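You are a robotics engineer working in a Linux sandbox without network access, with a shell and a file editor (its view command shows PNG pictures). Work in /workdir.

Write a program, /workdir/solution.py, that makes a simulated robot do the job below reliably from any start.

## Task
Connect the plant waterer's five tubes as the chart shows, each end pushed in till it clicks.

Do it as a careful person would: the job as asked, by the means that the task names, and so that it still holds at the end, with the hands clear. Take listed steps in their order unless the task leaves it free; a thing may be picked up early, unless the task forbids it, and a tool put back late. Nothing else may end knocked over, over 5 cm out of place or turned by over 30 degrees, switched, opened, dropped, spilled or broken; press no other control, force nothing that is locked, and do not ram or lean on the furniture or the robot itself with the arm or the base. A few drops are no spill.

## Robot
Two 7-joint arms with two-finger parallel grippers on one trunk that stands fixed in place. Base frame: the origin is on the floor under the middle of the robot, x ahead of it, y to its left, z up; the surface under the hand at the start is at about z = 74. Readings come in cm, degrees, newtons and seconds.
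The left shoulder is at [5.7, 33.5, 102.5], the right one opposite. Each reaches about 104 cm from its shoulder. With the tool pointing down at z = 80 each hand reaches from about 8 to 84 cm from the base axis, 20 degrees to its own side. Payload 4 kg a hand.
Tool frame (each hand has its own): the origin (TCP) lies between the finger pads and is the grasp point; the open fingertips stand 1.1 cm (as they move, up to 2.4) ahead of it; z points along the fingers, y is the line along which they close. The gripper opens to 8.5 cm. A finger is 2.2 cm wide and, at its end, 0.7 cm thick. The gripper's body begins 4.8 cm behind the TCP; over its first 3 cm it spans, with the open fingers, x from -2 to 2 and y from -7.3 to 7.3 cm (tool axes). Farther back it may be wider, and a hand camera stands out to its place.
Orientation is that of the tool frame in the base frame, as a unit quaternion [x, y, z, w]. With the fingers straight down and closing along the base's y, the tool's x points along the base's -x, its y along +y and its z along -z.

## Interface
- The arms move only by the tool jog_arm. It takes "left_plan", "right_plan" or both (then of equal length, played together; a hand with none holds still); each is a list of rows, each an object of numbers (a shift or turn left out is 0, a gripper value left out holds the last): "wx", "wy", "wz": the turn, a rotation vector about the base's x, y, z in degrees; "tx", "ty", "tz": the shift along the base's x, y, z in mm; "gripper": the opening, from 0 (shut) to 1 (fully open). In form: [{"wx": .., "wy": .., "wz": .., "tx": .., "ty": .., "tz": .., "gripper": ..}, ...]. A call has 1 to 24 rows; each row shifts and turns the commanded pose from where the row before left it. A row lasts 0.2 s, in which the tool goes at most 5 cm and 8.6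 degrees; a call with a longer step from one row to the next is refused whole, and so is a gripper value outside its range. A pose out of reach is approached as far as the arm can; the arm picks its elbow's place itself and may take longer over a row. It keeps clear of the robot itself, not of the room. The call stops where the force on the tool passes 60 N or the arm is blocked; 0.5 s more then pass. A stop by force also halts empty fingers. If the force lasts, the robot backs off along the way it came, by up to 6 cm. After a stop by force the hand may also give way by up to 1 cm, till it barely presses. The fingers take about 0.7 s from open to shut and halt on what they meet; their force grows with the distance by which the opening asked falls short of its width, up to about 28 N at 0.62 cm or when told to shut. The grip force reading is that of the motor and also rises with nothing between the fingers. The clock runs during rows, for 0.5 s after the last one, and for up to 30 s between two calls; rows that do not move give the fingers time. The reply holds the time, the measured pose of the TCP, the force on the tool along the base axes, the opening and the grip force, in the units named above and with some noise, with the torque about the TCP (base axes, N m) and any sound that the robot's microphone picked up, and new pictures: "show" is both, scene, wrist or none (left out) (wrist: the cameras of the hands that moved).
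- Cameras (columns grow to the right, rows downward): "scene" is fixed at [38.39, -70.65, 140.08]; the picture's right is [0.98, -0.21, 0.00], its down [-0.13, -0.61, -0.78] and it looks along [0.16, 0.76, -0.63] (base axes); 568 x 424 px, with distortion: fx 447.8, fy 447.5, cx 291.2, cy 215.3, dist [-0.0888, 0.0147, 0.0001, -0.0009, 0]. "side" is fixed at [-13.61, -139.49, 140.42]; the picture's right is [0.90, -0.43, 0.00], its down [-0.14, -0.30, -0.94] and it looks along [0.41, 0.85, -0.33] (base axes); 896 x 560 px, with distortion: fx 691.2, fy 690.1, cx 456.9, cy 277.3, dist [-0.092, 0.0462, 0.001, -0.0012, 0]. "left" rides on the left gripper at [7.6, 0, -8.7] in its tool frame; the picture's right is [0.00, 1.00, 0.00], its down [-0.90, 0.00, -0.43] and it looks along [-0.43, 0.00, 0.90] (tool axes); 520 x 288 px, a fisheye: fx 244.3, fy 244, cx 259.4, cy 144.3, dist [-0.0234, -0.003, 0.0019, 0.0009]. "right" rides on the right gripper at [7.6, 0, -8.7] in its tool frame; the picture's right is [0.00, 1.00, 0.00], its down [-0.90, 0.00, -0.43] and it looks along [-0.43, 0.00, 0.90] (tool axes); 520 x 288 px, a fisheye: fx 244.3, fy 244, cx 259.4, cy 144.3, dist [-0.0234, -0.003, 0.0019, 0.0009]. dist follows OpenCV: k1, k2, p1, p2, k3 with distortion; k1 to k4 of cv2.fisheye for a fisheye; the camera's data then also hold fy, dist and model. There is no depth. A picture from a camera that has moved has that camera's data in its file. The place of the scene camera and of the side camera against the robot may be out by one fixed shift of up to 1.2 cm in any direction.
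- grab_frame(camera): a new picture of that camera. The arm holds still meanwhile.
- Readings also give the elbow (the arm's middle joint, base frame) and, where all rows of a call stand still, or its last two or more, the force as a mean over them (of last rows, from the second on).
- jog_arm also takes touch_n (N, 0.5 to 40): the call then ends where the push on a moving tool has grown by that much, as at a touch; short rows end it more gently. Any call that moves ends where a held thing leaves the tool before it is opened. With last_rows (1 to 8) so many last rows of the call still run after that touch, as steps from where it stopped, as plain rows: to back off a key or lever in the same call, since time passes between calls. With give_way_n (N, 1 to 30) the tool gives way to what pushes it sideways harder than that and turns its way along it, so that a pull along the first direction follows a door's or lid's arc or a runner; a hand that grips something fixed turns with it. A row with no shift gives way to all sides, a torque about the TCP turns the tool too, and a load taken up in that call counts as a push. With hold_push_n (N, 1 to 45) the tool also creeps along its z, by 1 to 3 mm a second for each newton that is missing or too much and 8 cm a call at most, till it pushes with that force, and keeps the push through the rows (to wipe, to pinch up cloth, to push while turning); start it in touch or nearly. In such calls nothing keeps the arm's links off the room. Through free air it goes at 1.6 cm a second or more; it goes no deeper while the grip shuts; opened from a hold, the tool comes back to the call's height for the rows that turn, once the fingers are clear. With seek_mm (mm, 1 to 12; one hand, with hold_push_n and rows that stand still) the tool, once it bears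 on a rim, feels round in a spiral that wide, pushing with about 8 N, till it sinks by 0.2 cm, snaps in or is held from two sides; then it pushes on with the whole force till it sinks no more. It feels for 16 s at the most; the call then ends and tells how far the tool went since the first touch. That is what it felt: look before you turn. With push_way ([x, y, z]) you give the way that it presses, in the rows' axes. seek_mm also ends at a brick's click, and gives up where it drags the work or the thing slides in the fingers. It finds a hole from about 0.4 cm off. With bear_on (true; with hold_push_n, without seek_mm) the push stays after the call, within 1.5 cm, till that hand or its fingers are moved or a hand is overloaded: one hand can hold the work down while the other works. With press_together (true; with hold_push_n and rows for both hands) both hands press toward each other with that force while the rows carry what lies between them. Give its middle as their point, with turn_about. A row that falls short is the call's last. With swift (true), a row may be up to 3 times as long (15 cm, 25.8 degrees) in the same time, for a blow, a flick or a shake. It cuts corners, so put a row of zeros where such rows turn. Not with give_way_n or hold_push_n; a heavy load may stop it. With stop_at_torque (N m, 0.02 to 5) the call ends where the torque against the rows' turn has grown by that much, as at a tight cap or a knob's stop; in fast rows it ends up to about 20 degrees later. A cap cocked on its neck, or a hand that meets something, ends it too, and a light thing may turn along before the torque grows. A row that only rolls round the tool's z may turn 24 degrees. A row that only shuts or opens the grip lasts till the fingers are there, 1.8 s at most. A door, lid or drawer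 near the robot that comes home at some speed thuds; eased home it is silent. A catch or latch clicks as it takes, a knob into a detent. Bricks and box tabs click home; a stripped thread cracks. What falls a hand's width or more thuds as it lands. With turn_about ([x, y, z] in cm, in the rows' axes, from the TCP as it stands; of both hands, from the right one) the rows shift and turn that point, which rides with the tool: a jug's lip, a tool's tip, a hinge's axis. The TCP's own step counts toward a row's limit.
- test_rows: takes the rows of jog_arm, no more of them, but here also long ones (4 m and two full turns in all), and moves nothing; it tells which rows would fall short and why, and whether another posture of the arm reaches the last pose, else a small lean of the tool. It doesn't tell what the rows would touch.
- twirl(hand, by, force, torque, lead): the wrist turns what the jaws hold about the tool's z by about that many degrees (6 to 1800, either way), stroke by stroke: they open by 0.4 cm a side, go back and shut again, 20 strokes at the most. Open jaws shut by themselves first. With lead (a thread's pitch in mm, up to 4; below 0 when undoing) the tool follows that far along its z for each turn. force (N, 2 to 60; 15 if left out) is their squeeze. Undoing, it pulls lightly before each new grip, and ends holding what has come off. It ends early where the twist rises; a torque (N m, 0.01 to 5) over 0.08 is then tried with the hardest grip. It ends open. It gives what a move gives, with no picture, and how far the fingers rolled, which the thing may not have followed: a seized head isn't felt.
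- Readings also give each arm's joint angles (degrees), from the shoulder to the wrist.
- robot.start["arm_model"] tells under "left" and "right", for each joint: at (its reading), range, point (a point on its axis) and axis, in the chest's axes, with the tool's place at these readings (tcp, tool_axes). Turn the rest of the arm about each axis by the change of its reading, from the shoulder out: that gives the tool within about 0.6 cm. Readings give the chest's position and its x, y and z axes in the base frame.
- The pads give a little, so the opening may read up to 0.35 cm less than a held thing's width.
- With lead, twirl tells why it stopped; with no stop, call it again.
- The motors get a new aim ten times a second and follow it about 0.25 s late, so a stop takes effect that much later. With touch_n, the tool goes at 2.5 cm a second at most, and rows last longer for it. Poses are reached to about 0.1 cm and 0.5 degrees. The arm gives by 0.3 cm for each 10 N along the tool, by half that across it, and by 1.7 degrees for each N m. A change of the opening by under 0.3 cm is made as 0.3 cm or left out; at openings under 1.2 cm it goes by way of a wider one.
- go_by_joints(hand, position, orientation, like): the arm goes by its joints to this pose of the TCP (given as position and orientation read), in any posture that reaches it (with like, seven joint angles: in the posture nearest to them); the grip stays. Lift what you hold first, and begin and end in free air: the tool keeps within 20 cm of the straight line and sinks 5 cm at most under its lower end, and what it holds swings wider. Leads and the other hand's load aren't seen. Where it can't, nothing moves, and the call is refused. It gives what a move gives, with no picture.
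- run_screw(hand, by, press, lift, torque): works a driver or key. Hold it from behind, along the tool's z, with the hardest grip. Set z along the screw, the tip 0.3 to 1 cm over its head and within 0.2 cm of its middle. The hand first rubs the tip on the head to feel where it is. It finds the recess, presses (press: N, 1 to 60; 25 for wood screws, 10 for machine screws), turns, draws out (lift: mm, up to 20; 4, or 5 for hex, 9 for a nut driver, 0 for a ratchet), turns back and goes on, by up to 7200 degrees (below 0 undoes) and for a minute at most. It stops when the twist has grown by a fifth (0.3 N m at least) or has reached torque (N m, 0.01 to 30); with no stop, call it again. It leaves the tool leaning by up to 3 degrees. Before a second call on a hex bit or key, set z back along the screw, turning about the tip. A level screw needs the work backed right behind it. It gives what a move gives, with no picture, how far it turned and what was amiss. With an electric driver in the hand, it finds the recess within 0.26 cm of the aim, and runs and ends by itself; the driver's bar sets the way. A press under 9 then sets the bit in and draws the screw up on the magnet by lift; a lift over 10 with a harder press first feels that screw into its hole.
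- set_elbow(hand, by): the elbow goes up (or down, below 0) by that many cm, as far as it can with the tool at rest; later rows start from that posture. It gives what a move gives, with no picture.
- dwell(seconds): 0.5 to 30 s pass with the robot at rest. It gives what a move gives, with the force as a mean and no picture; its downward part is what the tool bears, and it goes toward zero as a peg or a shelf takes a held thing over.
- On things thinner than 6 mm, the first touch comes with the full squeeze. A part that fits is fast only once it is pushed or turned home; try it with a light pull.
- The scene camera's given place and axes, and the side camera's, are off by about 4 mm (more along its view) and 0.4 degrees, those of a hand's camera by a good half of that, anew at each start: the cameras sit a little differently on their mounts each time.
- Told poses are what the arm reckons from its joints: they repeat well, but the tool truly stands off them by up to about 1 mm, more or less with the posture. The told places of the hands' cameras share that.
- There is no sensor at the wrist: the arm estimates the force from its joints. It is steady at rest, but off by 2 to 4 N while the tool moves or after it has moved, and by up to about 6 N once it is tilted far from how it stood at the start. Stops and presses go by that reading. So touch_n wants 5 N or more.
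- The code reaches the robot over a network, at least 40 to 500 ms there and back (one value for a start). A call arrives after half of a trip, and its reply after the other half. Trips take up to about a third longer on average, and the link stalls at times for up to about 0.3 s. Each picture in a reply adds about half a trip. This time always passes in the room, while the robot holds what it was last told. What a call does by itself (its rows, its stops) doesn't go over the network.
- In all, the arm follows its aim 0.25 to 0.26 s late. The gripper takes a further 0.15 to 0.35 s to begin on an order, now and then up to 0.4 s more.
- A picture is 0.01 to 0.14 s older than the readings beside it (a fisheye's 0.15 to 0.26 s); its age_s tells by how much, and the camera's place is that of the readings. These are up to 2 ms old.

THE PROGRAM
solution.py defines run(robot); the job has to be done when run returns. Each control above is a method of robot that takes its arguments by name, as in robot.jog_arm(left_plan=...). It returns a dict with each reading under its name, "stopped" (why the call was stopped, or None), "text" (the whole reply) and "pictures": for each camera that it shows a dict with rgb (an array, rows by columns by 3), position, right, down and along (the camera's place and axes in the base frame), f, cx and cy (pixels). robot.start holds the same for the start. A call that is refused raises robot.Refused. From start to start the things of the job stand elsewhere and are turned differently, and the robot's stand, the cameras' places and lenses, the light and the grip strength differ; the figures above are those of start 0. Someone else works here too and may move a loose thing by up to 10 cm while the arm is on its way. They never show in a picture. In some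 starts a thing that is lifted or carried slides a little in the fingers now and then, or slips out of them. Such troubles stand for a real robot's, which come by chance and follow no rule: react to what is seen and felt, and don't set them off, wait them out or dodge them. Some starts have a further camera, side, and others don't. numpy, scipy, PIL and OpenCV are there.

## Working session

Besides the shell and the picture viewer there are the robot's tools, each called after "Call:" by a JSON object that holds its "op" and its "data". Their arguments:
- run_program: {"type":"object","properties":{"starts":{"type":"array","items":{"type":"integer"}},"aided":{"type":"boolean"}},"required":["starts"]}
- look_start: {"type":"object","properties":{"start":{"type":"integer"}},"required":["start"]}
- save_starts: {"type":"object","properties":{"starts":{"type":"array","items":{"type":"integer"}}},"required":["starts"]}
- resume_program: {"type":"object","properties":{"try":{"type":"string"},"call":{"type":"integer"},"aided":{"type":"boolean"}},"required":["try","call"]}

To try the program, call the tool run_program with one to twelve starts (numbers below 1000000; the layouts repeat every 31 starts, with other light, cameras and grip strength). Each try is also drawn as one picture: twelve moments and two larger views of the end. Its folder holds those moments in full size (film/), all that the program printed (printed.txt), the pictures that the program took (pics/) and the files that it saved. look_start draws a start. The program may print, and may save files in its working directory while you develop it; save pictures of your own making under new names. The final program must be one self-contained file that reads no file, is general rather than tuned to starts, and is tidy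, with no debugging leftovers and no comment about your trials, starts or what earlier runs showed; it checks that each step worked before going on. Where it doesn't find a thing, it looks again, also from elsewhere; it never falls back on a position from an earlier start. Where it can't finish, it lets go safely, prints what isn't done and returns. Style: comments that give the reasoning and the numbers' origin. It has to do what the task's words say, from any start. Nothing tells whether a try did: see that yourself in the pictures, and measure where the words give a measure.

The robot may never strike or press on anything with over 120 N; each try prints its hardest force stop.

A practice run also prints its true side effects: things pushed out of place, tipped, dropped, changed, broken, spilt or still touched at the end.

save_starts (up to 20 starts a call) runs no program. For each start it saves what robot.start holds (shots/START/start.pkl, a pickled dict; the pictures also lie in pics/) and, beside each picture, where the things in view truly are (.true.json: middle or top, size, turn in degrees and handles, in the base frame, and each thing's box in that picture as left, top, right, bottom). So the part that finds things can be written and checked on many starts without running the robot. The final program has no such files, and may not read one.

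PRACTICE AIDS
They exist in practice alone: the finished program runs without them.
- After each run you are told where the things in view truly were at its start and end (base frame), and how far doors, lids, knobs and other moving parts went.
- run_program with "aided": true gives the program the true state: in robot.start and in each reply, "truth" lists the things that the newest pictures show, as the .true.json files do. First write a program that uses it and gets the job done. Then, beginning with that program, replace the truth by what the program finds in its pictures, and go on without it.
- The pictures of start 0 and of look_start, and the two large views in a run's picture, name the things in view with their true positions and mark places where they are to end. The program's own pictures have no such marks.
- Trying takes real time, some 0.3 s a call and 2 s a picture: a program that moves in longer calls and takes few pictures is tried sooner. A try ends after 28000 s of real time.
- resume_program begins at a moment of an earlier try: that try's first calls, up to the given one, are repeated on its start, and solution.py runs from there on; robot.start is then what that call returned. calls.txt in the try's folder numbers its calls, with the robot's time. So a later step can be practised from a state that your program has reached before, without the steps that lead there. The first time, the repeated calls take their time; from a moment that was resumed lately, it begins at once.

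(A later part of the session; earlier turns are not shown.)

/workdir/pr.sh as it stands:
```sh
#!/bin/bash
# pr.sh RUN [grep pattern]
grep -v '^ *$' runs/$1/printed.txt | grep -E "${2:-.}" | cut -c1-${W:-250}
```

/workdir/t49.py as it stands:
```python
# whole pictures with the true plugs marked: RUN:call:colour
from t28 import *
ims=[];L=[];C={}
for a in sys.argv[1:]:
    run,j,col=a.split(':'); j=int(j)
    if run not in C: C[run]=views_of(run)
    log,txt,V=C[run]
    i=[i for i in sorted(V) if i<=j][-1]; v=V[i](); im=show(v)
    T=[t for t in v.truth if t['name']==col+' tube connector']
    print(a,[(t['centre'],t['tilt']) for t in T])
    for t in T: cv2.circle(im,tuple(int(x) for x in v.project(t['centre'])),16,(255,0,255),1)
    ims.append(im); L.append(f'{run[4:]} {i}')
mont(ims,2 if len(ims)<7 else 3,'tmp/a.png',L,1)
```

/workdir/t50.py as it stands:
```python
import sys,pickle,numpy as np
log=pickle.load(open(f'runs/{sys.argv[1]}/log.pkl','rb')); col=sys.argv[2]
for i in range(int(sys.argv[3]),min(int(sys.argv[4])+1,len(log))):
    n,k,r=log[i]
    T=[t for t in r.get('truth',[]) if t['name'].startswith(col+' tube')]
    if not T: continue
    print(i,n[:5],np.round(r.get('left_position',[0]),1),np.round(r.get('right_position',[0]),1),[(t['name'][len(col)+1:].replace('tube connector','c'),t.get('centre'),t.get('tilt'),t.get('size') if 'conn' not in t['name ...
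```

```bash
cd /workdir && W=200 ./pr.sh 025_start112 "MOVED|port \[|recheck|hover" | awk -F'[[ ]' '{print}' | tail -42 | cut -c1-200; python3 t50.py 025_start112 red 440 510 | cut -c1-200 | awk 'NR%3==0'; python3 t50.py 025_start112 black 498 507 | cut -c1-200
```

```text
[279 548s] recheck 0.62 0.62 [0.  0.2 0. ] 0.0
   [292 574.3] MOVED black tube [24.7 29.7 74.4] -> [28.1 29.5 74.4] hands [ 42.55  19.77 102.97] [ 42.04 -27.   114.03]
[327 644s] recheck 0.68 0.68 [-0.3 -0.4  0. ] 0.0
[327 644s] recheck 0.74 0.74 [-0.3 -0.2  0. ] 3.0
[337 653s] port [43.01 -4.87 79.6 ] [42.92 -4.84 79.66] 0.8
[337 653s] port [53.   -6.44 81.8 ] [52.81 -6.51 81.67] 0.96
[340 658s] hover l [41.83 -4.93 83.44] F[-0.3 -3.   1. ] w1.39 q[ 34  50 -48 108  86  67  47] | r [52.38 -7.47 85.49] F[-3.9  2.5  1.4] w1.39 q[ -17   44  -45  112    5   12 -130] [0.16 0.08 1.76] [-0
[352 680s] recheck 0.62 0.62 [0.  0.2 0. ] 0.0
[401 788s] recheck 0.69 0.69 [-0.3 -0.1  0. ] 0.0
[401 788s] recheck 0.53 0.53 [-0.3  0.3  0. ] 9.0
[411 797s] port [42.12 10.41 79.6 ] [42.05 10.43 79.6 ] 0.85
[411 797s] port [56.8 24.6 85.2] [56.45 24.85 85.18] 0.98
[430 829s] recheck 0.68 0.68 [-0.3 -0.1  0. ] 0.0
[430 829s] recheck 0.51 0.51 [-0. -0.  0.] -3.0
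[440 838s] port [42.05 10.43 79.6 ] [42.12 10.45 79.54] 0.85
[440 838s] port [56.45 24.85 85.2 ] [56.46 24.82 85.14] 1.0
[443 843s] hover l [56.35 25.82 88.93] F[-1.1 -3.4  1.4] w1.35 q[-41  50 -51  92   2  50 -93] | r [41.09 10.38 83.21] F[-2.4  2.3  0.5] w1.39 q[ 41  50 -43 102  85  62  53] [-0.08 -0.04  1.67] [-0.16 
   [464 874.3] MOVED drip pump [41.3  2.8 76.8] -> [42.9  7.1 92.9] hands [ 56.38  25.79 104.08] [ 41.65  10.5  103.65]
   [465 877.2] MOVED drip pump [42.9  7.1 92.9] -> [41.6 -1.6 96.3] hands [ 49.73   9.91 117.4 ] [ 39.86   1.32 107.45]
   [466 879.5] MOVED drip pump [41.6 -1.6 96.3] -> [38.2  1.5 76.8] hands [ 49.68   9.82 117.4 ] [ 39.84   1.33 107.48]
[488 914s] recheck 0.64 0.68 [-3.3 -1.3  0. ] 6.0
[488 914s] recheck 0.53 0.53 [-0. -0.  0.] -3.0
[498 923s] port [42.12 10.45 79.6 ] [42.04  9.37 79.58] 0.65
[498 923s] port [56.46 24.82 85.2 ] [56.46 24.83 85.16] 0.99
[501 929s] hover l [56.39 25.8  89.01] F[ 0.5 -5.8  0.3] w1.35 q[-38  48 -44  91  -5  50 -88] | r [41.02  9.32 83.36] F[-3.3  2.8  1.1] w1.39 q[ 42  48 -40 104  84  60  52] [-0.08 -0.07  1.64] [-0.17 
[532 978s] recheck 0.63 0.68 [-3.  -0.1  0. ] 6.0
[532 978s] recheck 0.54 0.54 [-0. -0.  0.] 6.0
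[542 987s] port [42.04  9.37 79.6 ] [41.81  7.94 79.86] 0.66
[542 987s] port [56.46 24.83 85.2 ] [56.47 24.82 85.13] 1.0
[545 993s] hover l [56.34 25.83 88.98] F[ 1.1 -5.8  1.4] w1.35 q[-44  53 -57  92   9  50 -99] | r [40.7   7.94 83.34] F[-2.8  1.8  3.7] w1.39 q[ 42  46 -38 107  84  58  50] [-0.04 -0.04  1.72] [-0.16 
[576 1043s] recheck 0.64 0.69 [-3.   0.8  0. ] 6.0
[576 1043s] recheck 0.51 0.52 [-0. -0.  0.] 9.0
[586 1052s] port [41.81  7.94 79.6 ] [40.66  6.37 79.72] 0.55
[586 1052s] port [56.47 24.82 85.2 ] [56.47 24.88 85.19] 0.96
[589 1057s] hover l [56.31 25.89 88.92] F[ 1.  -4.  -0.1] w1.35 q[ -44   54  -57   91   10   51 -100] | r [39.61  6.35 83.33] F[-2.5  2.2  1.1] w1.39 q[ 42  45 -38 111  84  57  48] [-0.13 -0.09  1.7 ]
[620 1105s] recheck 0.53 0.68 [-1.8  2.3  0. ] 6.0
[620 1105s] recheck 0.47 0.48 [-3.9 -1.8  0. ] -9.0
[630 1114s] port [38.07  8.59 79.6 ] [38.34  8.55 79.54] 0.88
[630 1114s] port [56.47 24.88 85.2 ] [56.46 24.83 85.14] 0.98
[633 1119s] hover l [56.41 25.8  89.02] F[ 0.9 -3.4  1.7] w1.35 q[ -44   54  -58   91   11   51 -100] | r [37.35  8.45 83.32] F[-2.5  2.2  0.5] w1.39 q[ 42  46 -42 112  87  59  49] [-0.   -0.1   1.73]
   [655 1152.5] MOVED drip pump [38.2  1.5 76.8] -> [38.3  6.6 76.8] hands [ 49.83   9.84 117.43] [ 39.91   1.44 107.56]
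[684 1225s] recheck 0.41 0.61 [0.  5.9 0. ] 9.0
442 jog_a [56.5 25.8 92. ] [41.2 10.5 86.2] [('tube', [46.6, 4.2, 90.9], None, None), ('c', [52.6, 1.8, 82.9], 2, ''), ('c', [42.3, 6.6, 80.8], 1, '')]
445 grab_ [0] [0] [('tube', [46.6, 4.2, 90.9], None, None), ('c', [52.6, 1.8, 82.9], 2, ''), ('c', [42.3, 6.6, 80.8], 1, '')]
448 grab_ [0] [0] [('tube', [46.6, 4.1, 90.9], None, None), ('c', [52.6, 1.8, 82.9], 2, ''), ('c', [42.1, 6.5, 80.8], 1, '')]
451 grab_ [0] [0] [('tube', [46.7, 4.1, 90.9], None, None), ('c', [52.6, 1.8, 82.9], 2, ''), ('c', [42.5, 6.5, 80.8], 1, '')]
454 grab_ [0] [0] [('tube', [46.8, 4.1, 90.9], None, None), ('c', [52.6, 1.8, 82.9], 2, ''), ('c', [42.6, 6.4, 80.8], 2, '')]
457 grab_ [0] [0] [('tube', [46.7, 4.1, 90.9], None, None), ('c', [52.6, 1.8, 82.9], 2, ''), ('c', [42.4, 6.5, 80.8], 2, '')]
460 grab_ [0] [0] [('tube', [46.5, 4.2, 90.9], None, None), ('c', [52.6, 1.8, 82.9], 2, ''), ('c', [42.0, 6.6, 80.8], 2, '')]
463 grab_ [0] [0] [('tube', [46.8, 4.2, 90.9], None, None), ('c', [52.6, 1.8, 82.9], 2, ''), ('c', [42.7, 6.7, 80.8], 2, '')]
466 jog_a [ 49.7   9.8 117.4] [ 39.8   1.3 107.5] [('tube', [45.3, 2.9, 90.5], None, None), ('c', [52.9, 1.7, 82.9], 2, ''), ('c', [38.9, 5.4, 80.8], 1, '')]
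469 dwell [ 49.7   9.8 117.4] [ 40.3   5.3 112.5] [('tube', [45.3, 2.9, 90.5], None, None), ('c', [52.9, 1.7, 82.9], 2, ''), ('c', [38.9, 5.4, 80.8], 1, '')]
472 grab_ [0] [0] [('tube', [45.3, 2.9, 90.5], None, None), ('c', [52.9, 1.7, 82.9], 2, ''), ('c', [38.9, 5.4, 80.8], 1, '')]
475 dwell [ 49.8   9.8 125.5] [ 40.3   5.4 112.5] [('tube', [45.3, 3.0, 90.5], None, None), ('c', [52.9, 1.7, 82.9], 2, ''), ('c', [38.9, 5.4, 80.8], 1, '')]
478 grab_ [0] [0] [('tube', [45.3, 3.0, 90.5], None, None), ('c', [52.9, 1.7, 82.9], 2, ''), ('c', [38.9, 5.4, 80.8], 1, '')]
481 jog_a [ 49.8   9.8 125.5] [ 40.6   4.  110.6] [('tube', [45.3, 3.0, 90.5], None, None), ('c', [52.9, 1.7, 82.9], 2, ''), ('c', [38.9, 5.4, 80.8], 1, '')]
484 jog_a [ 49.8   9.8 125.5] [ 44.8   2.7 104.4] [('tube', [45.3, 3.0, 90.5], None, None), ('c', [52.9, 1.7, 82.9], 2, ''), ('c', [38.9, 5.4, 80.8], 1, '')]
487 jog_a [ 56.2  28.3 103.3] [ 38.6  10.2 106.4] [('tube', [45.3, 3.0, 90.5], None, None), ('c', [52.9, 1.7, 82.9], 2, ''), ('c', [38.9, 5.4, 80.8], 1, '')]
490 jog_a [56.  28.3 98.5] [38.6 10.3 93. ] [('tube', [45.3, 3.0, 90.5], None, None), ('c', [52.9, 1.7, 82.9], 2, ''), ('c', [38.9, 5.4, 80.8], 1, '')]
493 jog_a [52.8 28.  93.1] [38.8  6.7 87.4] [('tube', [45.3, 1.7, 90.2], None, None), ('c', [52.9, 1.7, 82.9], 2, ''), ('c', [38.9, 5.3, 80.8], 4, '')]
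496 jog_a [59.6 28.5 93. ] [38.4 13.8 87.5] [('tube', [45.4, 2.5, 90.5], None, None), ('c', [52.9, 1.7, 82.9], 2, ''), ('c', [38.9, 5.3, 80.8], 4, '')]
499 jog_a [56.1 28.3 92.6] [38.6  9.2 87. ] [('tube', [45.4, 2.5, 90.5], None, None), ('c', [52.9, 1.7, 82.9], 2, ''), ('c', [38.9, 5.3, 80.8], 4, '')]
502 jog_a [56.4 25.8 89. ] [40.7  9.1 81. ] [('tube', [45.5, 1.1, 90.0], None, None), ('c', [52.9, 1.7, 82.9], 2, ''), ('c', [39.0, 5.1, 80.8], 10, '')]
505 jog_a [56.4 25.8 89. ] [40.6  9.  81.1] [('tube', [45.4, 1.0, 90.1], None, None), ('c', [52.9, 1.7, 82.9], 2, ''), ('c', [39.0, 5.0, 80.8], 14, '')]
508 jog_a [56.4 25.8 89. ] [37.4  8.4 85.9] [('tube', [45.4, 2.4, 90.6], None, None), ('c', [52.9, 1.7, 82.9], 2, ''), ('c', [38.9, 5.3, 81.0], 5, '')]
498 grab_ [0] [0] [('tube', [49.8, 19.4, 94.9], None, None), ('c', [39.5, 13.9, 86.2], 1, ''), ('c', [59.7, 27.6, 91.7], 0, '')]
499 jog_a [56.1 28.3 92.6] [38.6  9.2 87. ] [('tube', [48.2, 17.1, 94.5], None, None), ('c', [39.6, 9.2, 85.6], 1, ''), ('c', [56.2, 27.3, 91.2], 0, '')]
500 jog_a [56.4 25.9 92. ] [40.9  9.4 86.4] [('tube', [49.5, 15.5, 95.0], None, None), ('c', [42.0, 9.4, 85.1], 0, ''), ('c', [56.4, 24.9, 90.7], 0, '')]
501 jog_a [56.4 25.8 89. ] [41.   9.3 83.4] [('tube', [49.6, 15.4, 92.0], None, None), ('c', [42.1, 9.4, 82.1], 0, ''), ('c', [56.4, 24.8, 87.7], 0, '')]
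502 jog_a [56.4 25.8 89. ] [40.7  9.1 81. ] [('tube', [49.2, 15.2, 90.4], None, None), ('c', [41.7, 9.1, 79.7], 0, ''), ('c', [56.4, 24.8, 87.7], 0, '')]
503 grab_ [0] [0] [('tube', [49.2, 15.2, 90.4], None, None), ('c', [41.7, 9.1, 79.7], 0, ''), ('c', [56.4, 24.8, 87.7], 0, '')]
504 jog_a [56.4 25.8 89. ] [40.6  9.2 81.1] [('tube', [50.3, 18.2, 89.0], None, None), ('c', [48.4, 17.9, 76.0], 15, ''), ('c', [56.4, 24.8, 87.7], 0, '')]
505 jog_a [56.4 25.8 89. ] [40.6  9.  81.1] [('tube', [50.5, 18.4, 88.4], None, None), ('c', [47.7, 20.7, 75.9], 25, ''), ('c', [56.4, 24.8, 87.7], 0, '')]
506 jog_a [56.4 25.8 89. ] [40.9  8.7 81. ] [('tube', [50.5, 18.3, 88.4], None, None), ('c', [47.7, 20.7, 75.9], 24, ''), ('c', [56.4, 24.8, 87.7], 0, '')]
507 jog_a [56.4 25.8 89. ] [40.6  9.1 81.2] [('tube', [50.5, 18.3, 88.4], None, None), ('c', [47.7, 20.7, 75.9], 24, ''), ('c', [56.4, 24.9, 87.7], 0, '')]
```

```bash
cd /workdir && W=190 ./pr.sh 025_start100 "pushed|regrip|slide|shift|MISHAP|DONE|raised|MOVED" | sed 's/stopped: stopped in.*|/|/' | cut -c1-150 | head -120
```

```text
[73 161s] slide right -0.73 true -0.72
[73 161s] MISHAP the plug has slid in the right hand l [60.83 11.25 89.74] F[-1.9  0.9 -1.9] w1.4 q[ -24   49  -52   93   11   33 -127] | r [45.18 14.
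[102 204s] slide right -0.65 true -0.69
[102 204s] slide left -0.18 true -0.13
[106 214s] pushed right [-0.04  0.01 -0.68] [ 2.4  2.5 -0.2] 1.4 0 [-0.29 -0.13  1.66]
[107 214s] slide right 0.18 true 0.02
[110 218s] regrip [0.26 0.05 2.08] [ 0.12 -0.08  2.2 ] [([58.8, 6.8, 84.5], 0), ([49.1, 11.8, 81.0], 2)]
[111 221s] pushed right [-0.01  0.05 -0.96] [ 2.6  3.2 -0.6] 1.4 1 [ 0.14 -0.02  2.22]
[113 226s] pushed left [-0.04 -0.   -0.76] [-1.4 -0.4 -0.4] 1.4 0 [-0.17  0.01  1.59]
[114 226s] slide left -0.11 true -0.06
[117 231s] regrip [ 0.31 -0.02  2.15] [ 0.22 -0.    2.14] [([58.8, 6.8, 83.2], 1), ([49.1, 11.9, 80.7], 1)]
[118 233s] pushed left [-0.08 -0.01 -1.29] [-0.4  0.5 -1.6] 1.4 1 [ 0.1  -0.05  1.94]
[119 235s] DONE red
[184 368s] slide right -0.02 true -0.04
[184 368s] MISHAP the plug has slid in the right hand l [61.45 19.52 89.54] F[-1.5  0.  -1.6] w1.35 q[ -33   50  -52   92    8   38 -117] | r [45.43 1
[213 414s] slide right -0.54 true -0.65
[213 414s] slide left -0.06 true -0.06
[217 424s] pushed right [-0.06  0.   -0.77] [0.4 1.1 2. ] 1.4 0 [-0.22 -0.12  1.75]
[218 424s] slide right 0.12 true 0.03
[221 428s] regrip [ 0.24 -0.03  2.06] [ 0.09 -0.05  2.2 ] [([49.1, 8.1, 80.9], 0), ([59.1, 15.0, 84.3], 3)]
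[222 431s] pushed right [ 0.01 -0.03 -0.98] [ 1.3  1.1 -0.5] 1.4 1 [ 0.12 -0.02  2.17]
[224 436s] pushed left [-0.07 -0.1  -0.65] [-0.1 -2.5 -1.2] 1.35 0 [-0.11  0.    1.58]
[225 436s] slide left 0.14 true 0.05
[228 440s] regrip [ 0.3  -0.01  2.1 ] [ 0.3  -0.    2.17] [([49.1, 8.1, 80.7], 1), ([59.1, 15.0, 83.2], 2)]
[229 443s] pushed left [-0.08 -0.09 -0.92] [-1.7 -1.  -0.2] 1.35 1 [0.3  0.01 2.2 ]
[230 444s] DONE yellow
[297 600s] slide left -0.15 true -0.02
[297 600s] slide right -0.68 true -0.53
[301 609s] pushed left [-0.02  0.01 -0.65] [ 0.1  0.4 -0.5] 1.4 0 [-0.19  0.06  1.48]
[302 609s] slide left 0.06 true -0.05
[305 614s] regrip [ 0.22 -0.01  2.13] [0.21 0.05 2.08] [([58.6, -1.3, 84.1], 1), ([49.0, 0.5, 81.1], 1)]
[306 617s] pushed left [ 0.01  0.   -1.06] [-1.1  0.8 -1.6] 1.4 1 [0.13 0.05 2.12]
[308 622s] pushed right [-0.06  0.01 -0.63] [-1.3  4.3 -0.1] 1.4 0 [-0.07 -0.04  1.68]
[309 622s] slide right 0.16 true 0.17
[312 627s] regrip [ 0.26 -0.01  2.01] [ 0.31 -0.14  2.18] [([58.5, -1.3, 83.1], 1), ([49.1, 0.4, 80.7], 1)]
[313 630s] pushed right [-0.05  0.01 -0.83] [ 0.4  2.  -2. ] 1.4 1 [ 0.33 -0.04  2.17]
[314 631s] DONE green
[380 763s] slide left -0.76 true -0.71
[380 763s] slide right -0.02 true 0.1
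[384 772s] pushed left [-0.05  0.05 -0.65] [-0.3 -0.6 -1.9] 1.4 0 [-0.2   0.03  1.58]
[385 772s] slide left 0.17 true 0.05
[388 777s] regrip [ 0.21 -0.01  2.12] [0.2  0.02 2.19] [([58.2, -9.6, 84.2], 3), ([49.0, 4.3, 81.0], 1)]
[389 779s] pushed left [ 0.01  0.01 -1.03] [-0.1 -0.6 -2.9] 1.4 1 [ 0.18 -0.04  2.1 ]
[391 784s] pushed right [-0.05  0.08 -0.77] [-0.8  2.7 -3.1] 1.4 1 [-0.01 -0.05  1.68]
[392 785s] DONE blue
[459 926s] slide right -0.76 true -0.85
[459 926s] MISHAP the plug has slid in the right hand l [64.76 33.06 92.93] F[-1.   0.5 -1.8] w1.4 q[-39  58 -51  64   5  71 -91] | r [45.5  19.23 88.
[472 953s] MISHAP the hanging plug isn't in sight l [ 49.9    9.9  117.47] F[ 0.1  1.1 -1.9] w1.4 q[  14   33  -38   43   22  111 -142] | r [ 42.15   
[497 989s] slide right -0.76 true -0.75
[497 989s] MISHAP the plug has slid in the right hand l [64.85 33.08 92.91] F[-1.6 -0.8 -2.9] w1.4 q[-38  57 -49  64   4  71 -90] | r [45.46 19.19 87.
[511 1018s] MISHAP the hanging plug isn't in sight l [ 49.75   9.75 117.51] F[ 0.  -0.7 -1.6] w1.4 q[  14   33  -37   43   22  111 -142] | r [ 42.01  
[536 1055s] slide right -0.54 true -0.53
[536 1055s] MISHAP the plug has slid in the right hand l [64.88 33.07 92.95] F[-2.1 -1.2 -0.9] w1.4 q[-37  56 -46  64   1  71 -89] | r [45.37 19.28 87
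[566 1104s] slide right -0.01 true 0.03
[566 1104s] MISHAP the plug has slid in the right hand l [64.8  33.09 93.03] F[-2.8 -1.3 -2.8] w1.4 q[-36  55 -43  65  -2  71 -87] | r [45.36 19.22 87
[595 1152s] slide right -0.65 true -0.61
[595 1152s] slide left -0.0 true -0.03
[599 1162s] pushed right [ 0.03  0.01 -0.66] [3.4 2.6 1.1] 1.4 0 [-0.19 -0.13  1.6 ]
[600 1162s] slide right 0.49 true 0.04
[600 1162s] shift 0.27 0
[602 1167s] pushed right [-0.38 -0.02 -1.16] [1.9 1.7 1. ] 1.4 0 [-0.17 -0.1   1.57]
[603 1167s] slide right 0.01 true -0.46
[603 1167s] shift -0.27 0
[605 1172s] pushed right [-0.07 -0.06 -1.16] [-2.4  2.4 -0.7] 1.4 0 [-0.24 -0.08  1.62]
[606 1172s] slide right -0.1 true -0.46
[606 1172s] shift 0 0.25
[608 1176s] pushed right [ 0.23 -0.24 -1.16] [-0.2  4.8 -2. ] 1.4 0 [-0.19 -0.08  1.59]
[609 1176s] slide right -0.01 true -0.46
[609 1176s] shift 0 -0.25
[611 1181s] pushed right [ 0.22 -0.26 -1.14] [-1.   1.1 -1.5] 1.4 0 [-0.19 -0.09  1.61]
[612 1181s] slide right -0.04 true -0.44
[612 1181s] shift 0.55 0
[614 1186s] pushed right [-0.37 -0.14 -1.14] [ 2.1 -3.3 -0.5] 1.4 0 [-0.19 -0.11  1.62]
[615 1186s] slide right -0.0 true -0.44
[615 1186s] shift -0.55 0
[617 1191s] pushed right [ 0.11  0.08 -1.16] [-2.4 -0.9 -1.1] 1.4 0 [-0.17 -0.12  1.57]
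[618 1191s] slide right -0.08 true -0.46
[618 1191s] MISHAP the plug didn't click l [61.77 30.63 88.89] F[-2.2 -0.2 -1.9] w1.35 q[-37  53 -41  77  -4  60 -85] | r [48.18 15.81 82.21] F[-2.4 -
[647 1238s] slide right -0.78 true -0.65
[647 1238s] slide left -0.02 true -0.04
[651 1248s] pushed right [-0.05  0.03 -0.63] [1.3 3.1 0.6] 1.4 0 [-0.2  -0.1   1.61]
[652 1248s] slide right 0.47 true 0.07
[652 1248s] shift 0.27 0
[654 1252s] pushed right [-0.39 -0.04 -1.12] [ 0.8  2.6 -0.6] 1.4 0 [-0.29 -0.04  1.66]
[655 1252s] slide right -0.04 true -0.42
[655 1252s] shift -0.27 0
[657 1257s] pushed right [ 0.02 -0.08 -1.1 ] [-1.8  1.7 -0.5] 1.4 0 [-0.26 -0.1   1.65]
[658 1257s] slide right -0.02 true -0.41
[658 1257s] shift 0 0.25
[660 1262s] pushed right [ 0.16 -0.28 -1.11] [-1.   4.5 -1.7] 1.4 0 [-0.27 -0.1   1.65]
[661 1262s] slide right 0.02 true -0.41
[661 1262s] shift 0 -0.25
[663 1267s] pushed right [ 0.16 -0.26 -1.12] [-0.3  1.4 -0.6] 1.4 0 [-0.27 -0.13  1.65]
[664 1267s] slide right 0.04 true -0.41
[664 1267s] shift 0.55 0
[666 1272s] pushed right [-0.42 -0.12 -1.07] [ 1.9 -1.2 -1.6] 1.4 0 [-0.24 -0.08  1.67]
[667 1272s] slide right 0.05 true -0.37
[667 1272s] shift -0.55 0
[669 1277s] pushed right [ 0.39  0.03 -1.1 ] [-1.6  0.9 -3. ] 1.4 0 [-0.23 -0.1   1.63]
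[670 1277s] slide right 0.03 true -0.4
[670 1277s] MISHAP the plug didn't click l [61.78 30.65 88.89] F[-1.  -0.6 -1.8] w1.35 q[-36  53 -39  76  -6  61 -83] | r [48.88 16.6  82.2 ] F[-1.6  
   [672 1283.9] MOVED drip pump [47.9  8.1 76.8] -> [48.5 10.1 76.8] hands [ 49.81   9.77 117.38] [ 39.95   1.43 107.49]
[700 1326s] slide right -0.05 true 0.02
[700 1326s] slide left -0.04 true 0.05
[704 1336s] pushed right [-0.    0.02 -0.56] [1.9 2.6 1.3] 1.4 0 [-0.29 -0.14  1.58]
[705 1336s] slide right 0.41 true 0.04
[708 1341s] regrip [0.2  0.01 2.13] [-0.28 -0.13  1.9 ] [([50.1, 17.6, 81.2], 3), ([61.9, 29.7, 87.7], 1)]
[709 1344s] pushed right [-0.03  0.03 -1.37] [-0.1  1.5 -0.1] 1.4 1 [-0.32 -0.13  1.93]
[711 1349s] pushed left [-0.04 -0.06 -0.69] [-1.1 -1.5 -0.3] 1.35 0 [-0.1   0.01  1.55]
[712 1349s] slide left 0.43 true 0.01
[712 1349s] shift 0.27 0
[714 1353s] pushed left [-0.05  0.14 -1.12] [ 1.2 -2.9 -1. ] 1.35 0 [-0.1   0.03  1.55]
[715 1353s] slide left -0.01 true -0.42
[715 1353s] shift -0.27 0
[717 1357s] pushed left [-0.06  0.14 -1.12] [ 0.8  1.4 -0.7] 1.35 0 [-0.09  0.02  1.54]
[718 1357s] slide left 0.01 true -0.42
[718 1357s] shift 0 0.25
[720 1362s] pushed left [-0.08  0.1  -1.12] [ 0.5  0.2 -1.6] 1.35 0 [-0.06 -0.03  1.51]
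[721 1362s] slide left 0.0 true -0.42
[721 1362s] shift 0 -0.25
```

```bash
cd /workdir && W=170 ./pr.sh 025_start100 | sed -n '/^\[459/,/^\[490/p' | grep -v MISHAP | cut -c1-170; W=170 ./pr.sh 025_start112 | sed -n '/^\[663/,/^\[707/p' | grep -v MISHAP| cut -c1-170; python3 t49.py 025_start100:468:black 025_start100:472:black 025_start100:511:black 025_start112:663:black 025_start112:707:black 025_start112:478:black; cat runs/0{17,23,24}_*/printed.txt | grep -oP 'port \[.*\] \[.*\] \K[0-9.]+' | sort -n | head -12 | xargs
```

```text
[459 926s] port [49.02 15.69 79.6 ] [48.95 15.74 79.5 ] 0.8
[459 926s] slide right -0.76 true -0.85
black tube: the plug has slid in the right hand
[461 934s] swap l [ 49.91   9.93 117.49] F[-0.4  0.2 -2.2] w1.4 q[  14   33  -38   43   22  111 -142] | r [ 40.06   1.27 107.5 ] F[1.1 1.3 0.1] w1.35 q[ 16  25 -64  90  4
[468 944s] viewed l [ 49.9    9.9  117.48] F[-0.1  0.4 -2. ] w1.4 q[  14   33  -38   43   22  111 -142] | r [ 40.94  -2.51 112.5 ] F[ 0.4  1.5 -1. ] w8.53 q[  0  14 -72  
[468 944s] fit 0.91
[468 944s] hanging [ 51.38   2.38 102.5 ] [ 47.4    2.59 100.62] [ 0.04  0.34 -0.94] 0.91 true [ 47.5   2.5 100.7]
[472 953s] fit 0.61
black tube: the hanging plug isn't in sight
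[477 960s] viewed l [ 49.89   9.89 117.48] F[ 0.8  0.4 -1.9] w1.4 q[  14   33  -38   43   22  111 -142] | r [ 40.97  -2.58 112.52] F[ 1.9  1.8 -0.7] w8.53 q[  5  10 -63  
[477 960s] fit 0.89
[477 960s] hanging [ 51.38   2.38 102.5 ] [ 47.3    2.55 100.69] [ 0.05  0.34 -0.94] 0.89 true [ 47.5   2.5 100.7]
[481 968s] fit 0.8
[481 968s] close [ 47.37   2.62 100.64] [ 0.04  0.34 -0.94] 0.8 true [ 0.13 -0.12  0.06]
[485 975s] took r [ 46.39   2.21 101.63] F[ 1.9   1.71 -2.43] w1.4 q[ 10  18 -50 115  74  32  66] [-0.16 -0.    1.4 ] true [-0.27 -0.04  1.47]
[487 979s] recheck 0.7 0.7 [-0.3  0.2  0. ] 0.0
[487 979s] recheck 0.6 0.6 [-0.   0.3  0. ] 0.0
[487 979s] over l [ 61.26  32.84 103.26] F[-1.3 -0.9 -1. ] w1.4 q[-41  47 -52  64   0  79 -94] | r [ 45.5   15.73 106.83] F[ 0.9  0.6 -3. ] w1.4 q[ 40  46 -51  47  49  94
[497 989s] port [48.95 15.74 79.6 ] [48.84 15.72 79.56] 0.84
[497 989s] slide right -0.76 true -0.75
black tube: the plug has slid in the right hand
[499 997s] swap l [ 49.72   9.71 117.52] F[ 0.3 -0.4 -2.1] w1.4 q[  14   33  -37   43   22  111 -142] | r [ 39.9    1.29 107.45] F[ 0.7  0.9 -3.3] w1.4 q[ 18  22 -58  90 
[507 1009s] viewed l [ 49.75   9.74 117.52] F[ 0.  -0.6 -1.2] w1.4 q[  14   33  -37   43   22  111 -142] | r [ 41.    -2.47 112.5 ] F[1.7 1.2 0.9] w8.53 q[ -1  14 -74  97
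[507 1009s] fit 0.88
[507 1009s] hanging [ 51.38   2.38 102.5 ] [ 47.37   2.19 100.11] [ 0.05  0.33 -0.94] 0.88 true [ 47.5   2.2 100.2]
[511 1018s] fit 0.59
black tube: the hanging plug isn't in sight
[516 1025s] viewed l [ 49.75   9.73 117.52] F[ 0.2 -0.8 -2.4] w1.4 q[  14   33  -37   43   22  111 -142] | r [ 40.98  -2.54 112.51] F[ 0.2  1.5 -1.3] w8.53 q[  5  11 -63 
[516 1025s] fit 0.86
[516 1025s] hanging [ 51.38   2.38 102.5 ] [ 47.29   2.21 100.16] [ 0.05  0.33 -0.94] 0.86 true [ 47.5   2.2 100.2]
[520 1034s] fit 0.66
[520 1034s] close [47.33  2.42 99.65] [ 0.05  0.33 -0.94] 0.66 true [ 0.17 -0.22  0.55]
[524 1040s] took r [ 46.34   1.91 100.77] F[ 0.05  0.76 -1.94] w1.4 q[ 11  19 -49 116  78  33  62] [-0.03  0.    1.59] true [-0.54 -0.1   1.18]
[526 1044s] recheck 0.69 0.69 [-0.3  0.2  0. ] 0.0
[526 1044s] recheck 0.57 0.57 [-0.   0.3  0. ] 0.0
[526 1044s] over l [ 61.29  32.86 103.25] F[-0.6 -0.6 -1.2] w1.4 q[-40  46 -49  64  -2  80 -93] | r [ 45.41  15.75 106.28] F[ 0.6  0.1 -0.5] w1.4 q[ 40  47 -51  47  50  9
[536 1055s] port [48.84 15.72 79.6 ] [48.91 15.73 79.54] 0.81
[536 1055s] slide right -0.54 true -0.53
black tube: the plug has slid in the right hand
[538 1063s] swap l [ 49.88   9.89 117.43] F[-1.2 -0.3 -1. ] w1.4 q[  15   32  -33   44   19  110 -140] | r [ 39.93   1.29 107.63] F[-0.2  2.4 -0.4] w1.4 q[ 18  22 -59  90
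[546 1074s] viewed l [ 49.8    9.85 117.52] F[-0.8  0.  -1.4] w1.4 q[  15   32  -33   44   19  110 -140] | r [ 41.    -2.57 112.47] F[ 1.6  1.3 -0.7] w8.53 q[ -1  14 -74 
[546 1074s] fit 0.91
[546 1074s] hanging [ 51.38   2.38 102.5 ] [46.49  2.51 99.99] [ 0.    0.34 -0.94] 0.91 true [ 46.7   2.5 100. ]
[550 1084s] fit 0.83
[550 1084s] close [46.57  2.58 99.88] [ 0.03  0.34 -0.94] 0.83 true [ 0.13 -0.08  0.12]
[554 1090s] took r [ 45.52   2.1  100.96] F[ 0.11 -0.4  -1.12] w1.4 q[  6  21 -57 116  78  36  62] [-0.23  0.    1.46] true [-0.32 -0.04  1.54]
[556 1094s] recheck 0.7 0.7 [-0.3  0.2  0. ] 0.0
[556 1094s] recheck 0.57 0.57 [-0.   0.3  0. ] 0.0
[556 1094s] over l [ 61.3   32.84 103.22] F[-1.6 -1.6 -1.5] w1.4 q[-39  46 -47  64  -4  79 -91] | r [ 45.37  15.73 106.13] F[-1.4 -0.8 -0.6] w1.4 q[ 38  48 -56  48  52  9
[566 1104s] port [48.91 15.73 79.6 ] [48.95 15.72 79.49] 0.8
[566 1104s] slide right -0.01 true 0.03
black tube: the plug has slid in the right hand
[568 1112s] swap l [ 49.76   9.7  117.49] F[-0.2 -0.1 -1.1] w1.4 q[  17   32  -31   43   18  110 -140] | r [ 39.88   1.49 107.45] F[-0.4  2.9 -1.9] w1.35 q[ 16  25 -64  8
[575 1122s] viewed l [ 49.78   9.76 117.47] F[ 0.3 -0.3 -1.3] w1.35 q[  16   32  -31   43   18  110 -140] | r [ 40.98  -2.53 112.41] F[ 2.2  2.8 -1.7] w8.53 q[  0  14 -71
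[575 1122s] fit 0.89
[575 1122s] hanging [ 51.38   2.38 102.5 ] [46.24  2.43 99.92] [ 0.02  0.34 -0.94] 0.89 true [46.5  2.4 99.9]
[579 1131s] fit 0.78
[579 1131s] close [46.38  2.46 99.81] [ 0.02  0.34 -0.94] 0.78 true [ 0.12 -0.06  0.09]
[583 1138s] took r [ 45.43   1.89 100.95] F[ 0.15 -0.02 -3.03] w1.4 q[  2  22 -60 116  77  36  64] [-0.04  0.    1.56] true [-0.2  -0.06  1.54]
[585 1142s] recheck 0.7 0.7 [-0.3  0.2  0. ] 0.0
[585 1142s] recheck 0.59 0.59 [-0.   0.3  0. ] 0.0
[585 1142s] over l [ 61.33  32.8  103.29] F[-1.5 -1.6 -2.3] w1.35 q[-38  44 -43  64  -7  80 -90] | r [ 45.61  15.73 107.02] F[ 1.  -0.6 -0.5] w1.4 q[ 39  48 -56  46  54  
[595 1152s] port [48.95 15.72 79.6 ] [48.95 15.73 79.49] 0.82
[595 1152s] slide right -0.65 true -0.61
[595 1152s] port [61.6 29.4 85.2] [61.83 29.74 85.03] 0.97
[595 1152s] slide left -0.0 true -0.03
[598 1158s] hover l [61.76 30.59 88.86] F[-1.7 -1.1 -2.3] w1.35 q[-37  53 -41  77  -4  60 -85] | r [48.05 15.74 83.26] F[ 1.8  0.7 -0.5] w1.4 q[ 40  57 -43  83  81  66  6
   [599 1162.3] jog_arm stopped: stopped in row 15 (right hand): the force on the tool changed by as much as was asked; the commanded pose now lies on the row's line, as 
[599 1162s] pushed right [ 0.03  0.01 -0.66] [3.4 2.6 1.1] 1.4 0 [-0.19 -0.13  1.6 ]
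[600 1162s] slide right 0.49 true 0.04
[600 1162s] shift 0.27 0
   [602 1166.9] jog_arm stopped: stopped in row 11 (right hand): the force on the tool changed by as much as was asked; the commanded pose now lies on the row's line, as 
[602 1167s] pushed right [-0.38 -0.02 -1.16] [1.9 1.7 1. ] 1.4 0 [-0.17 -0.1   1.57]
[603 1167s] slide right 0.01 true -0.46
[603 1167s] shift -0.27 0
   [605 1171.8] jog_arm stopped: stopped in row 11 (right hand): the force on the tool changed by as much as was asked; the commanded pose now lies on the row's line, as 
[605 1172s] pushed right [-0.07 -0.06 -1.16] [-2.4  2.4 -0.7] 1.4 0 [-0.24 -0.08  1.62]
[606 1172s] slide right -0.1 true -0.46
[606 1172s] shift 0 0.25
   [608 1176.4] jog_arm stopped: stopped in row 11 (right hand): the force on the tool changed by as much as was asked; the commanded pose now lies on the row's line, as 
[608 1176s] pushed right [ 0.23 -0.24 -1.16] [-0.2  4.8 -2. ] 1.4 0 [-0.19 -0.08  1.59]
[609 1176s] slide right -0.01 true -0.46
[609 1176s] shift 0 -0.25
   [611 1181.3] jog_arm stopped: stopped in row 11 (right hand): the force on the tool changed by as much as was asked; the commanded pose now lies on the row's line, as 
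[611 1181s] pushed right [ 0.22 -0.26 -1.14] [-1.   1.1 -1.5] 1.4 0 [-0.19 -0.09  1.61]
[612 1181s] slide right -0.04 true -0.44
[612 1181s] shift 0.55 0
   [614 1186.1] jog_arm stopped: stopped in row 11 (right hand): the force on the tool changed by as much as was asked; the commanded pose now lies on the row's line, as 
[614 1186s] pushed right [-0.37 -0.14 -1.14] [ 2.1 -3.3 -0.5] 1.4 0 [-0.19 -0.11  1.62]
[615 1186s] slide right -0.0 true -0.44
[615 1186s] shift -0.55 0
   [617 1191.0] jog_arm stopped: stopped in row 10 (right hand): the force on the tool changed by as much as was asked; the commanded pose now lies on the row's line, as 
[617 1191s] pushed right [ 0.11  0.08 -1.16] [-2.4 -0.9 -1.1] 1.4 0 [-0.17 -0.12  1.57]
[618 1191s] slide right -0.08 true -0.46
black tube: the plug didn't click
[620 1198s] swap l [ 49.72   9.76 117.44] F[ 0.1 -1.1 -2. ] w1.35 q[  17   31  -30   44   17  110 -139] | r [ 39.94   1.34 107.56] F[ 0.7  0.  -2.2] w1.4 q[ 16  23 -61  9
[627 1207s] viewed l [ 49.7    9.78 117.46] F[ 0.7 -1.1 -1.4] w1.35 q[  17   31  -30   44   17  110 -139] | r [ 40.96  -2.59 112.51] F[-0.5  0.6  0.1] w8.53 q[  2  12 -68
[627 1207s] fit 0.97
[627 1207s] hanging [ 51.38   2.38 102.5 ] [46.24  2.4  99.76] [ 0.02  0.34 -0.94] 0.97 true [46.4  2.4 99.8]
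[631 1217s] fit 0.78
[631 1217s] close [46.25  2.44 99.75] [ 0.01  0.34 -0.94] 0.78 true [ 0.15 -0.04  0.05]
[635 1223s] took r [ 45.27   1.97 100.94] F[-1.49  2.44  0.72] w1.4 q[  7  19 -54 116  74  33  66] [-0.04 -0.    1.6 ] true [-0.2  -0.08  1.65]
[637 1227s] recheck 0.69 0.69 [0.  1.1 0. ] 0.0
[637 1227s] recheck 0.6 0.6 [-0.3  0.   0. ] 0.0
[637 1227s] over l [ 61.59  33.12 103.36] F[-1.8 -0.9 -0.5] w1.35 q[-37  44 -40  63  -9  81 -88] | r [ 45.51  15.78 106.97] F[ 0.3  1.2 -1.6] w1.4 q[ 39  47 -53  46  51  
[647 1238s] port [48.95 15.73 79.6 ] [49.44 16.58 79.47] 0.8
[647 1238s] slide right -0.78 true -0.65
[647 1238s] port [61.83 29.74 85.2 ] [61.83 29.77 85.06] 0.97
[647 1238s] slide left -0.02 true -0.04
[650 1244s] hover l [61.77 30.65 88.85] F[-1.3 -0.9 -1.9] w1.35 q[-36  53 -39  76  -6  61 -83] | r [48.44 16.58 83.21] F[1.2 2.3 0. ] w1.4 q[ 43  57 -39  82  79  63  67] 
   [651 1247.6] jog_arm stopped: stopped in row 15 (right hand): the force on the tool changed by as much as was asked; the commanded pose now lies on the row's line, as 
[651 1248s] pushed right [-0.05  0.03 -0.63] [1.3 3.1 0.6] 1.4 0 [-0.2  -0.1   1.61]
[652 1248s] slide right 0.47 true 0.07
[652 1248s] shift 0.27 0
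   [654 1252.3] jog_arm stopped: stopped in row 11 (right hand): the force on the tool changed by as much as was asked; the commanded pose now lies on the row's line, as 
[654 1252s] pushed right [-0.39 -0.04 -1.12] [ 0.8  2.6 -0.6] 1.4 0 [-0.29 -0.04  1.66]
[655 1252s] slide right -0.04 true -0.42
[655 1252s] shift -0.27 0
   [657 1257.2] jog_arm stopped: stopped in row 11 (right hand): the force on the tool changed by as much as was asked; the commanded pose now lies on the row's line, as 
[657 1257s] pushed right [ 0.02 -0.08 -1.1 ] [-1.8  1.7 -0.5] 1.4 0 [-0.26 -0.1   1.65]
[658 1257s] slide right -0.02 true -0.41
[658 1257s] shift 0 0.25
   [660 1262.0] jog_arm stopped: stopped in row 11 (right hand): the force on the tool changed by as much as was asked; the commanded pose now lies on the row's line, as 
[660 1262s] pushed right [ 0.16 -0.28 -1.11] [-1.   4.5 -1.7] 1.4 0 [-0.27 -0.1   1.65]
[661 1262s] slide right 0.02 true -0.41
[661 1262s] shift 0 -0.25
   [663 1266.7] jog_arm stopped: stopped in row 11 (right hand): the force on the tool changed by as much as was asked; the commanded pose now lies on the row's line, as 
[663 1267s] pushed right [ 0.16 -0.26 -1.12] [-0.3  1.4 -0.6] 1.4 0 [-0.27 -0.13  1.65]
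[664 1267s] slide right 0.04 true -0.41
[664 1267s] shift 0.55 0
   [666 1271.6] jog_arm stopped: stopped in row 11 (right hand): the force on the tool changed by as much as was asked; the commanded pose now lies on the row's line, as 
[666 1272s] pushed right [-0.42 -0.12 -1.07] [ 1.9 -1.2 -1.6] 1.4 0 [-0.24 -0.08  1.67]
[667 1272s] slide right 0.05 true -0.37
[667 1272s] shift -0.55 0
   [669 1276.8] jog_arm stopped: stopped in row 12 (right hand): the force on the tool changed by as much as was asked; the commanded pose now lies on the row's line, as 
[669 1277s] pushed right [ 0.39  0.03 -1.1 ] [-1.6  0.9 -3. ] 1.4 0 [-0.23 -0.1   1.63]
[670 1277s] slide right 0.03 true -0.4
black tube: the plug didn't click
   [672 1283.9] MOVED drip pump [47.9  8.1 76.8] -> [48.5 10.1 76.8] hands [ 49.81   9.77 117.38] [ 39.95   1.43 107.49]
[672 1284s] swap l [ 49.81   9.77 117.38] F[-0.4 -1.5 -2.5] w1.35 q[  17   31  -28   44   17  110 -139] | r [ 39.95   1.43 107.49] F[ 0.8  1.1 -1.7] w1.4 q[ 18  22 -57  8
[680 1296s] viewed l [ 49.79   9.82 117.39] F[-0.6 -1.2 -2.1] w1.35 q[  17   31  -28   44   17  110 -139] | r [ 40.9   -2.42 112.52] F[ 0.   1.7 -2.3] w8.53 q[ -1  14 -74
[680 1296s] fit 0.97
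[680 1296s] hanging [ 51.38   2.38 102.5 ] [46.39  2.48 99.67] [ 0.01  0.35 -0.94] 0.97 true [46.5  2.4 99.7]
[684 1305s] fit 0.78
[684 1305s] close [46.38  2.52 99.64] [ 0.02  0.34 -0.94] 0.78 true [ 0.12 -0.12  0.06]
[688 1312s] took r [ 45.36   2.08 100.66] F[-1.62  1.18 -1.58] w1.4 q[  4  21 -57 116  78  34  63] [-0.18 -0.    1.45] true [-0.32 -0.13  1.48]
[690 1316s] recheck 0.66 0.67 [0.  1.4 0. ] -3.0
[690 1316s] recheck 0.61 0.61 [-0.  0.  0.] 3.0
[690 1316s] over l [ 61.54  33.29 103.31] F[-2.4 -0.1 -0.4] w1.35 q[-37  44 -38  64 -10  80 -87] | r [ 45.98  16.59 106.18] F[ 0.5  1.1 -2.4] w1.4 q[ 40  49 -55  44  53  
[700 1326s] port [49.44 16.58 79.6 ] [49.87 17.75 79.46] 0.84
[700 1326s] slide right -0.05 true 0.02
[700 1326s] port [61.83 29.77 85.2 ] [61.83 29.73 85.04] 0.98
[700 1326s] slide left -0.04 true 0.05
[703 1332s] hover l [61.77 30.63 88.82] F[-0.5 -2.1 -0.9] w1.35 q[-35  52 -36  77  -9  61 -81] | r [48.87 17.74 83.2 ] F[ 1.2  0.8 -0.2] w1.4 q[ 42  58 -41  78  80  65  7
   [704 1336.0] jog_arm stopped: stopped in row 15 (right hand): the force on the tool changed by as much as was asked; the commanded pose now lies on the row's line, as 
[704 1336s] pushed right [-0.    0.02 -0.56] [1.9 2.6 1.3] 1.4 0 [-0.29 -0.14  1.58]
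[705 1336s] slide right 0.41 true 0.04
[708 1341s] regrip [0.2  0.01 2.13] [-0.28 -0.13  1.9 ] [([50.1, 17.6, 81.2], 3), ([61.9, 29.7, 87.7], 1)]
   [709 1343.8] jog_arm stopped: stopped in row 12 (right hand): the force on the tool changed by as much as was asked; the commanded pose now lies on the row's line, as 
[709 1344s] pushed right [-0.03  0.03 -1.37] [-0.1  1.5 -0.1] 1.4 1 [-0.32 -0.13  1.93]
   [711 1348.6] jog_arm stopped: stopped in row 14 (left hand): the force on the tool changed by as much as was asked; the commanded pose now lies on the row's line, as f
[711 1349s] pushed left [-0.04 -0.06 -0.69] [-1.1 -1.5 -0.3] 1.35 0 [-0.1   0.01  1.55]
[712 1349s] slide left 0.43 true 0.01
[712 1349s] shift 0.27 0
   [714 1353.0] jog_arm stopped: stopped in row 10 (left hand): the force on the tool changed by as much as was asked; the commanded pose now lies on the row's line, as f
[714 1353s] pushed left [-0.05  0.14 -1.12] [ 1.2 -2.9 -1. ] 1.35 0 [-0.1   0.03  1.55]
[715 1353s] slide left -0.01 true -0.42
[715 1353s] shift -0.27 0
   [717 1357.3] jog_arm stopped: stopped in row 9 (left hand): the force on the tool changed by as much as was asked; the commanded pose now lies on the row's line, as fa
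[717 1357s] pushed left [-0.06  0.14 -1.12] [ 0.8  1.4 -0.7] 1.35 0 [-0.09  0.02  1.54]
[718 1357s] slide left 0.01 true -0.42
[718 1357s] shift 0 0.25
   [720 1361.8] jog_arm stopped: stopped in row 10 (left hand): the force on the tool changed by as much as was asked; the commanded pose now lies on the row's line, as f
[720 1362s] pushed left [-0.08  0.1  -1.12] [ 0.5  0.2 -1.6] 1.35 0 [-0.06 -0.03  1.51]
[721 1362s] slide left 0.0 true -0.42
[721 1362s] shift 0 -0.25
   [723 1366.0] jog_arm stopped: stopped in row 9 (left hand): the force on the tool changed by as much as was asked; the commanded pose now lies on the row's line, as fa
[723 1366s] pushed left [-0.07  0.09 -1.13] [-3.3  1.1  2.5] 1.35 0 [-0.07  0.03  1.52]
[724 1366s] slide left -0.01 true -0.43
[724 1366s] shift 0.55 0
   [726 1370.3] jog_arm stopped: stopped in row 8 (left hand): the force on the tool changed by as much as was asked; the commanded pose now lies on the row's line, as fa
[726 1370s] pushed left [-0.07  0.08 -1.12] [-2.5 -0.4  0.7] 1.35 0 [-0.08  0.04  1.53]
[727 1370s] slide left 0.01 true -0.42
[727 1370s] shift -0.55 0
   [729 1375.0] jog_arm stopped: stopped in row 9 (left hand): the force on the tool changed by as much as was asked; the commanded pose now lies on the row's line, as fa
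[729 1375s] pushed left [-0.03  0.08 -1.12] [-0.2 -0.2  0.6] 1.35 0 [-0.12  0.02  1.55]
[730 1375s] slide left -0.03 true -0.43
black tube: the plug didn't click
[735 1388s] recheck 0.39 0.42 [-3.9 -2.1  0. ] 0.0
[735 1388s] over l [61.69 30.67 91.97] F[-1.2 -0.3 -0.9] w1.35 q[-26  44 -28  75  -7  64 -87] | r [ 42.01 -26.93 113.97] F[-0.3  1.  -1.3] w8.53 q[ -80   21 -117   98   3
[741 1394s] port [61.83 29.73 85.2 ] [61.92 30.2  85.08] 0.98
[741 1394s] slide left -0.43 true -0.46
[744 1399s] hover l [61.8  31.08 88.88] F[-0.4  0.8 -1.5] w1.35 q[-33  51 -32  77 -12  62 -78] | r [ 42.01 -26.94 113.97] F[ 0.6  0.9 -1.1] w8.53 q[ -80   21 -117   98   
   [745 1402.7] jog_arm stopped: stopped in row 14 (left hand): the force on the tool changed by as much as was asked; the commanded pose now lies on the row's line, as f
[745 1403s] pushed left [-0.04 -0.11 -0.71] [ 0.6 -1.1 -1.5] 1.35 0 [-0.13  0.02  1.55]
[746 1403s] slide left 0.35 true -0.01
[749 1407s] regrip [ 0.34 -0.02  2.07] [ 0.05 -0.01  1.84] [([50.1, 17.7, 80.8], 3), ([61.9, 30.0, 86.6], 2)]
   [750 1409.7] jog_arm stopped: stopped in row 9 (left hand): the force on the tool changed by as much as was asked; the commanded pose now lies on the row's line, as fa
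[750 1410s] pushed left [-0.03 -0.1  -1.3 ] [-1.2 -0.2 -1.7] 1.4 1 [ 0.07 -0.    1.9 ]
[751 1411s] DONE black
All five tubes are connected; each end clicked.
.                                                                                                                                                                         
real 3016 sim 1416.8 calls 754
[663 1164s] viewed l [ 49.8    9.84 117.42] F[ 1.1 -3.3  0.6] w1.35 q[  12   34  -44   43   26  112 -144] | r [ 41.    -2.47 112.49] F[-2.1  2.1  1.5] w8.51 q[  0  15 -74
[663 1164s] fit 0.38
[663 1164s] fit 0.28
[663 1164s] fit 0.34
black tube: the hanging plug isn't in sight
[668 1172s] viewed l [ 49.8    9.83 117.43] F[-0.1 -1.9  0.5] w1.35 q[  12   34  -44   43   26  112 -144] | r [ 40.87  -2.55 112.47] F[-3.2  1.7  0.5] w8.51 q[ -2  14 -74
[668 1172s] fit 0.34
[668 1172s] fit 0.38
[668 1172s] fit 0.31
black tube: the hanging plug isn't in sight
[673 1179s] viewed l [ 49.8    9.82 117.42] F[-0.4 -2.5  1.2] w1.35 q[  12   34  -44   43   26  112 -144] | r [ 40.92  -2.52 112.54] F[-3.4  2.5  0.3] w8.51 q[ -1  14 -74
[673 1179s] fit 0.34
[673 1179s] fit 0.45
[673 1179s] fit 0.36
[673 1179s] fit 0.28
black tube: the hanging plug isn't in sight
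[684 1225s] recheck 0.41 0.61 [0.  5.9 0. ] 9.0
[684 1225s] found {'black': (array([32.6 , 20.44]), 0.91, 0.0)}
   [689 1242.9] NEW mini funnel [36.2 45.5 78. ]
[691 1244s] grasps [(array([32., 21.]), 90, (0.0, 2.8), 0.3), (array([32., 21.]), 90, (0.0, 1.9), 0.7), (array([32., 21.]), 90, (-1.2, 1.9), 0.9), (array([32., 21.]), 90,
[694 1254s] near 0.0 2.8 [32.44 20.68 74.69] [32.51 20.65 74.68] [-0.94 -0.35 -0.03] 0.89 true [32.3 20.6 74.7]
[696 1259s] picked l [32.58 20.66 76.74] F[ 0.44 -1.44  1.99] w1.39 q[  -2   38  -37  134   60   26 -106] [-0.  0.  2.] [-0.25 -0.13  2.04]
[707 1281s] viewed l [ 51.2   13.05 121.41] F[ 1.1 -4.6  1.7] w1.39 q[ -28   47 -106   60   37   95   31] | r [ 41.54  -0.82 112.46] F[-2.4  2.7  0.9] w8.51 q[  5  17 -71
025_start100:468:black [([47.5, 2.5, 100.7], 20), ([49.8, 9.9, 115.9], 36)]
025_start100:472:black [([47.5, 2.5, 100.7], 20), ([49.8, 9.9, 115.9], 36)]
025_start100:511:black [([47.5, 2.2, 100.2], 19), ([49.7, 9.8, 116.0], 37)]
025_start112:663:black [([46.1, 3.0, 92.0], 30), ([49.8, 9.8, 115.7], 41)]
025_start112:707:black [([42.4, 10.9, 97.5], 29), ([51.2, 12.2, 119.5], 60)]
025_start112:478:black [([45.9, 3.1, 103.3], 20), ([50.1, 9.7, 123.8], 31)]
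0.68 0.69 0.73 0.75 0.76 0.77 0.77 0.77 0.78 0.78 0.78 0.78
```

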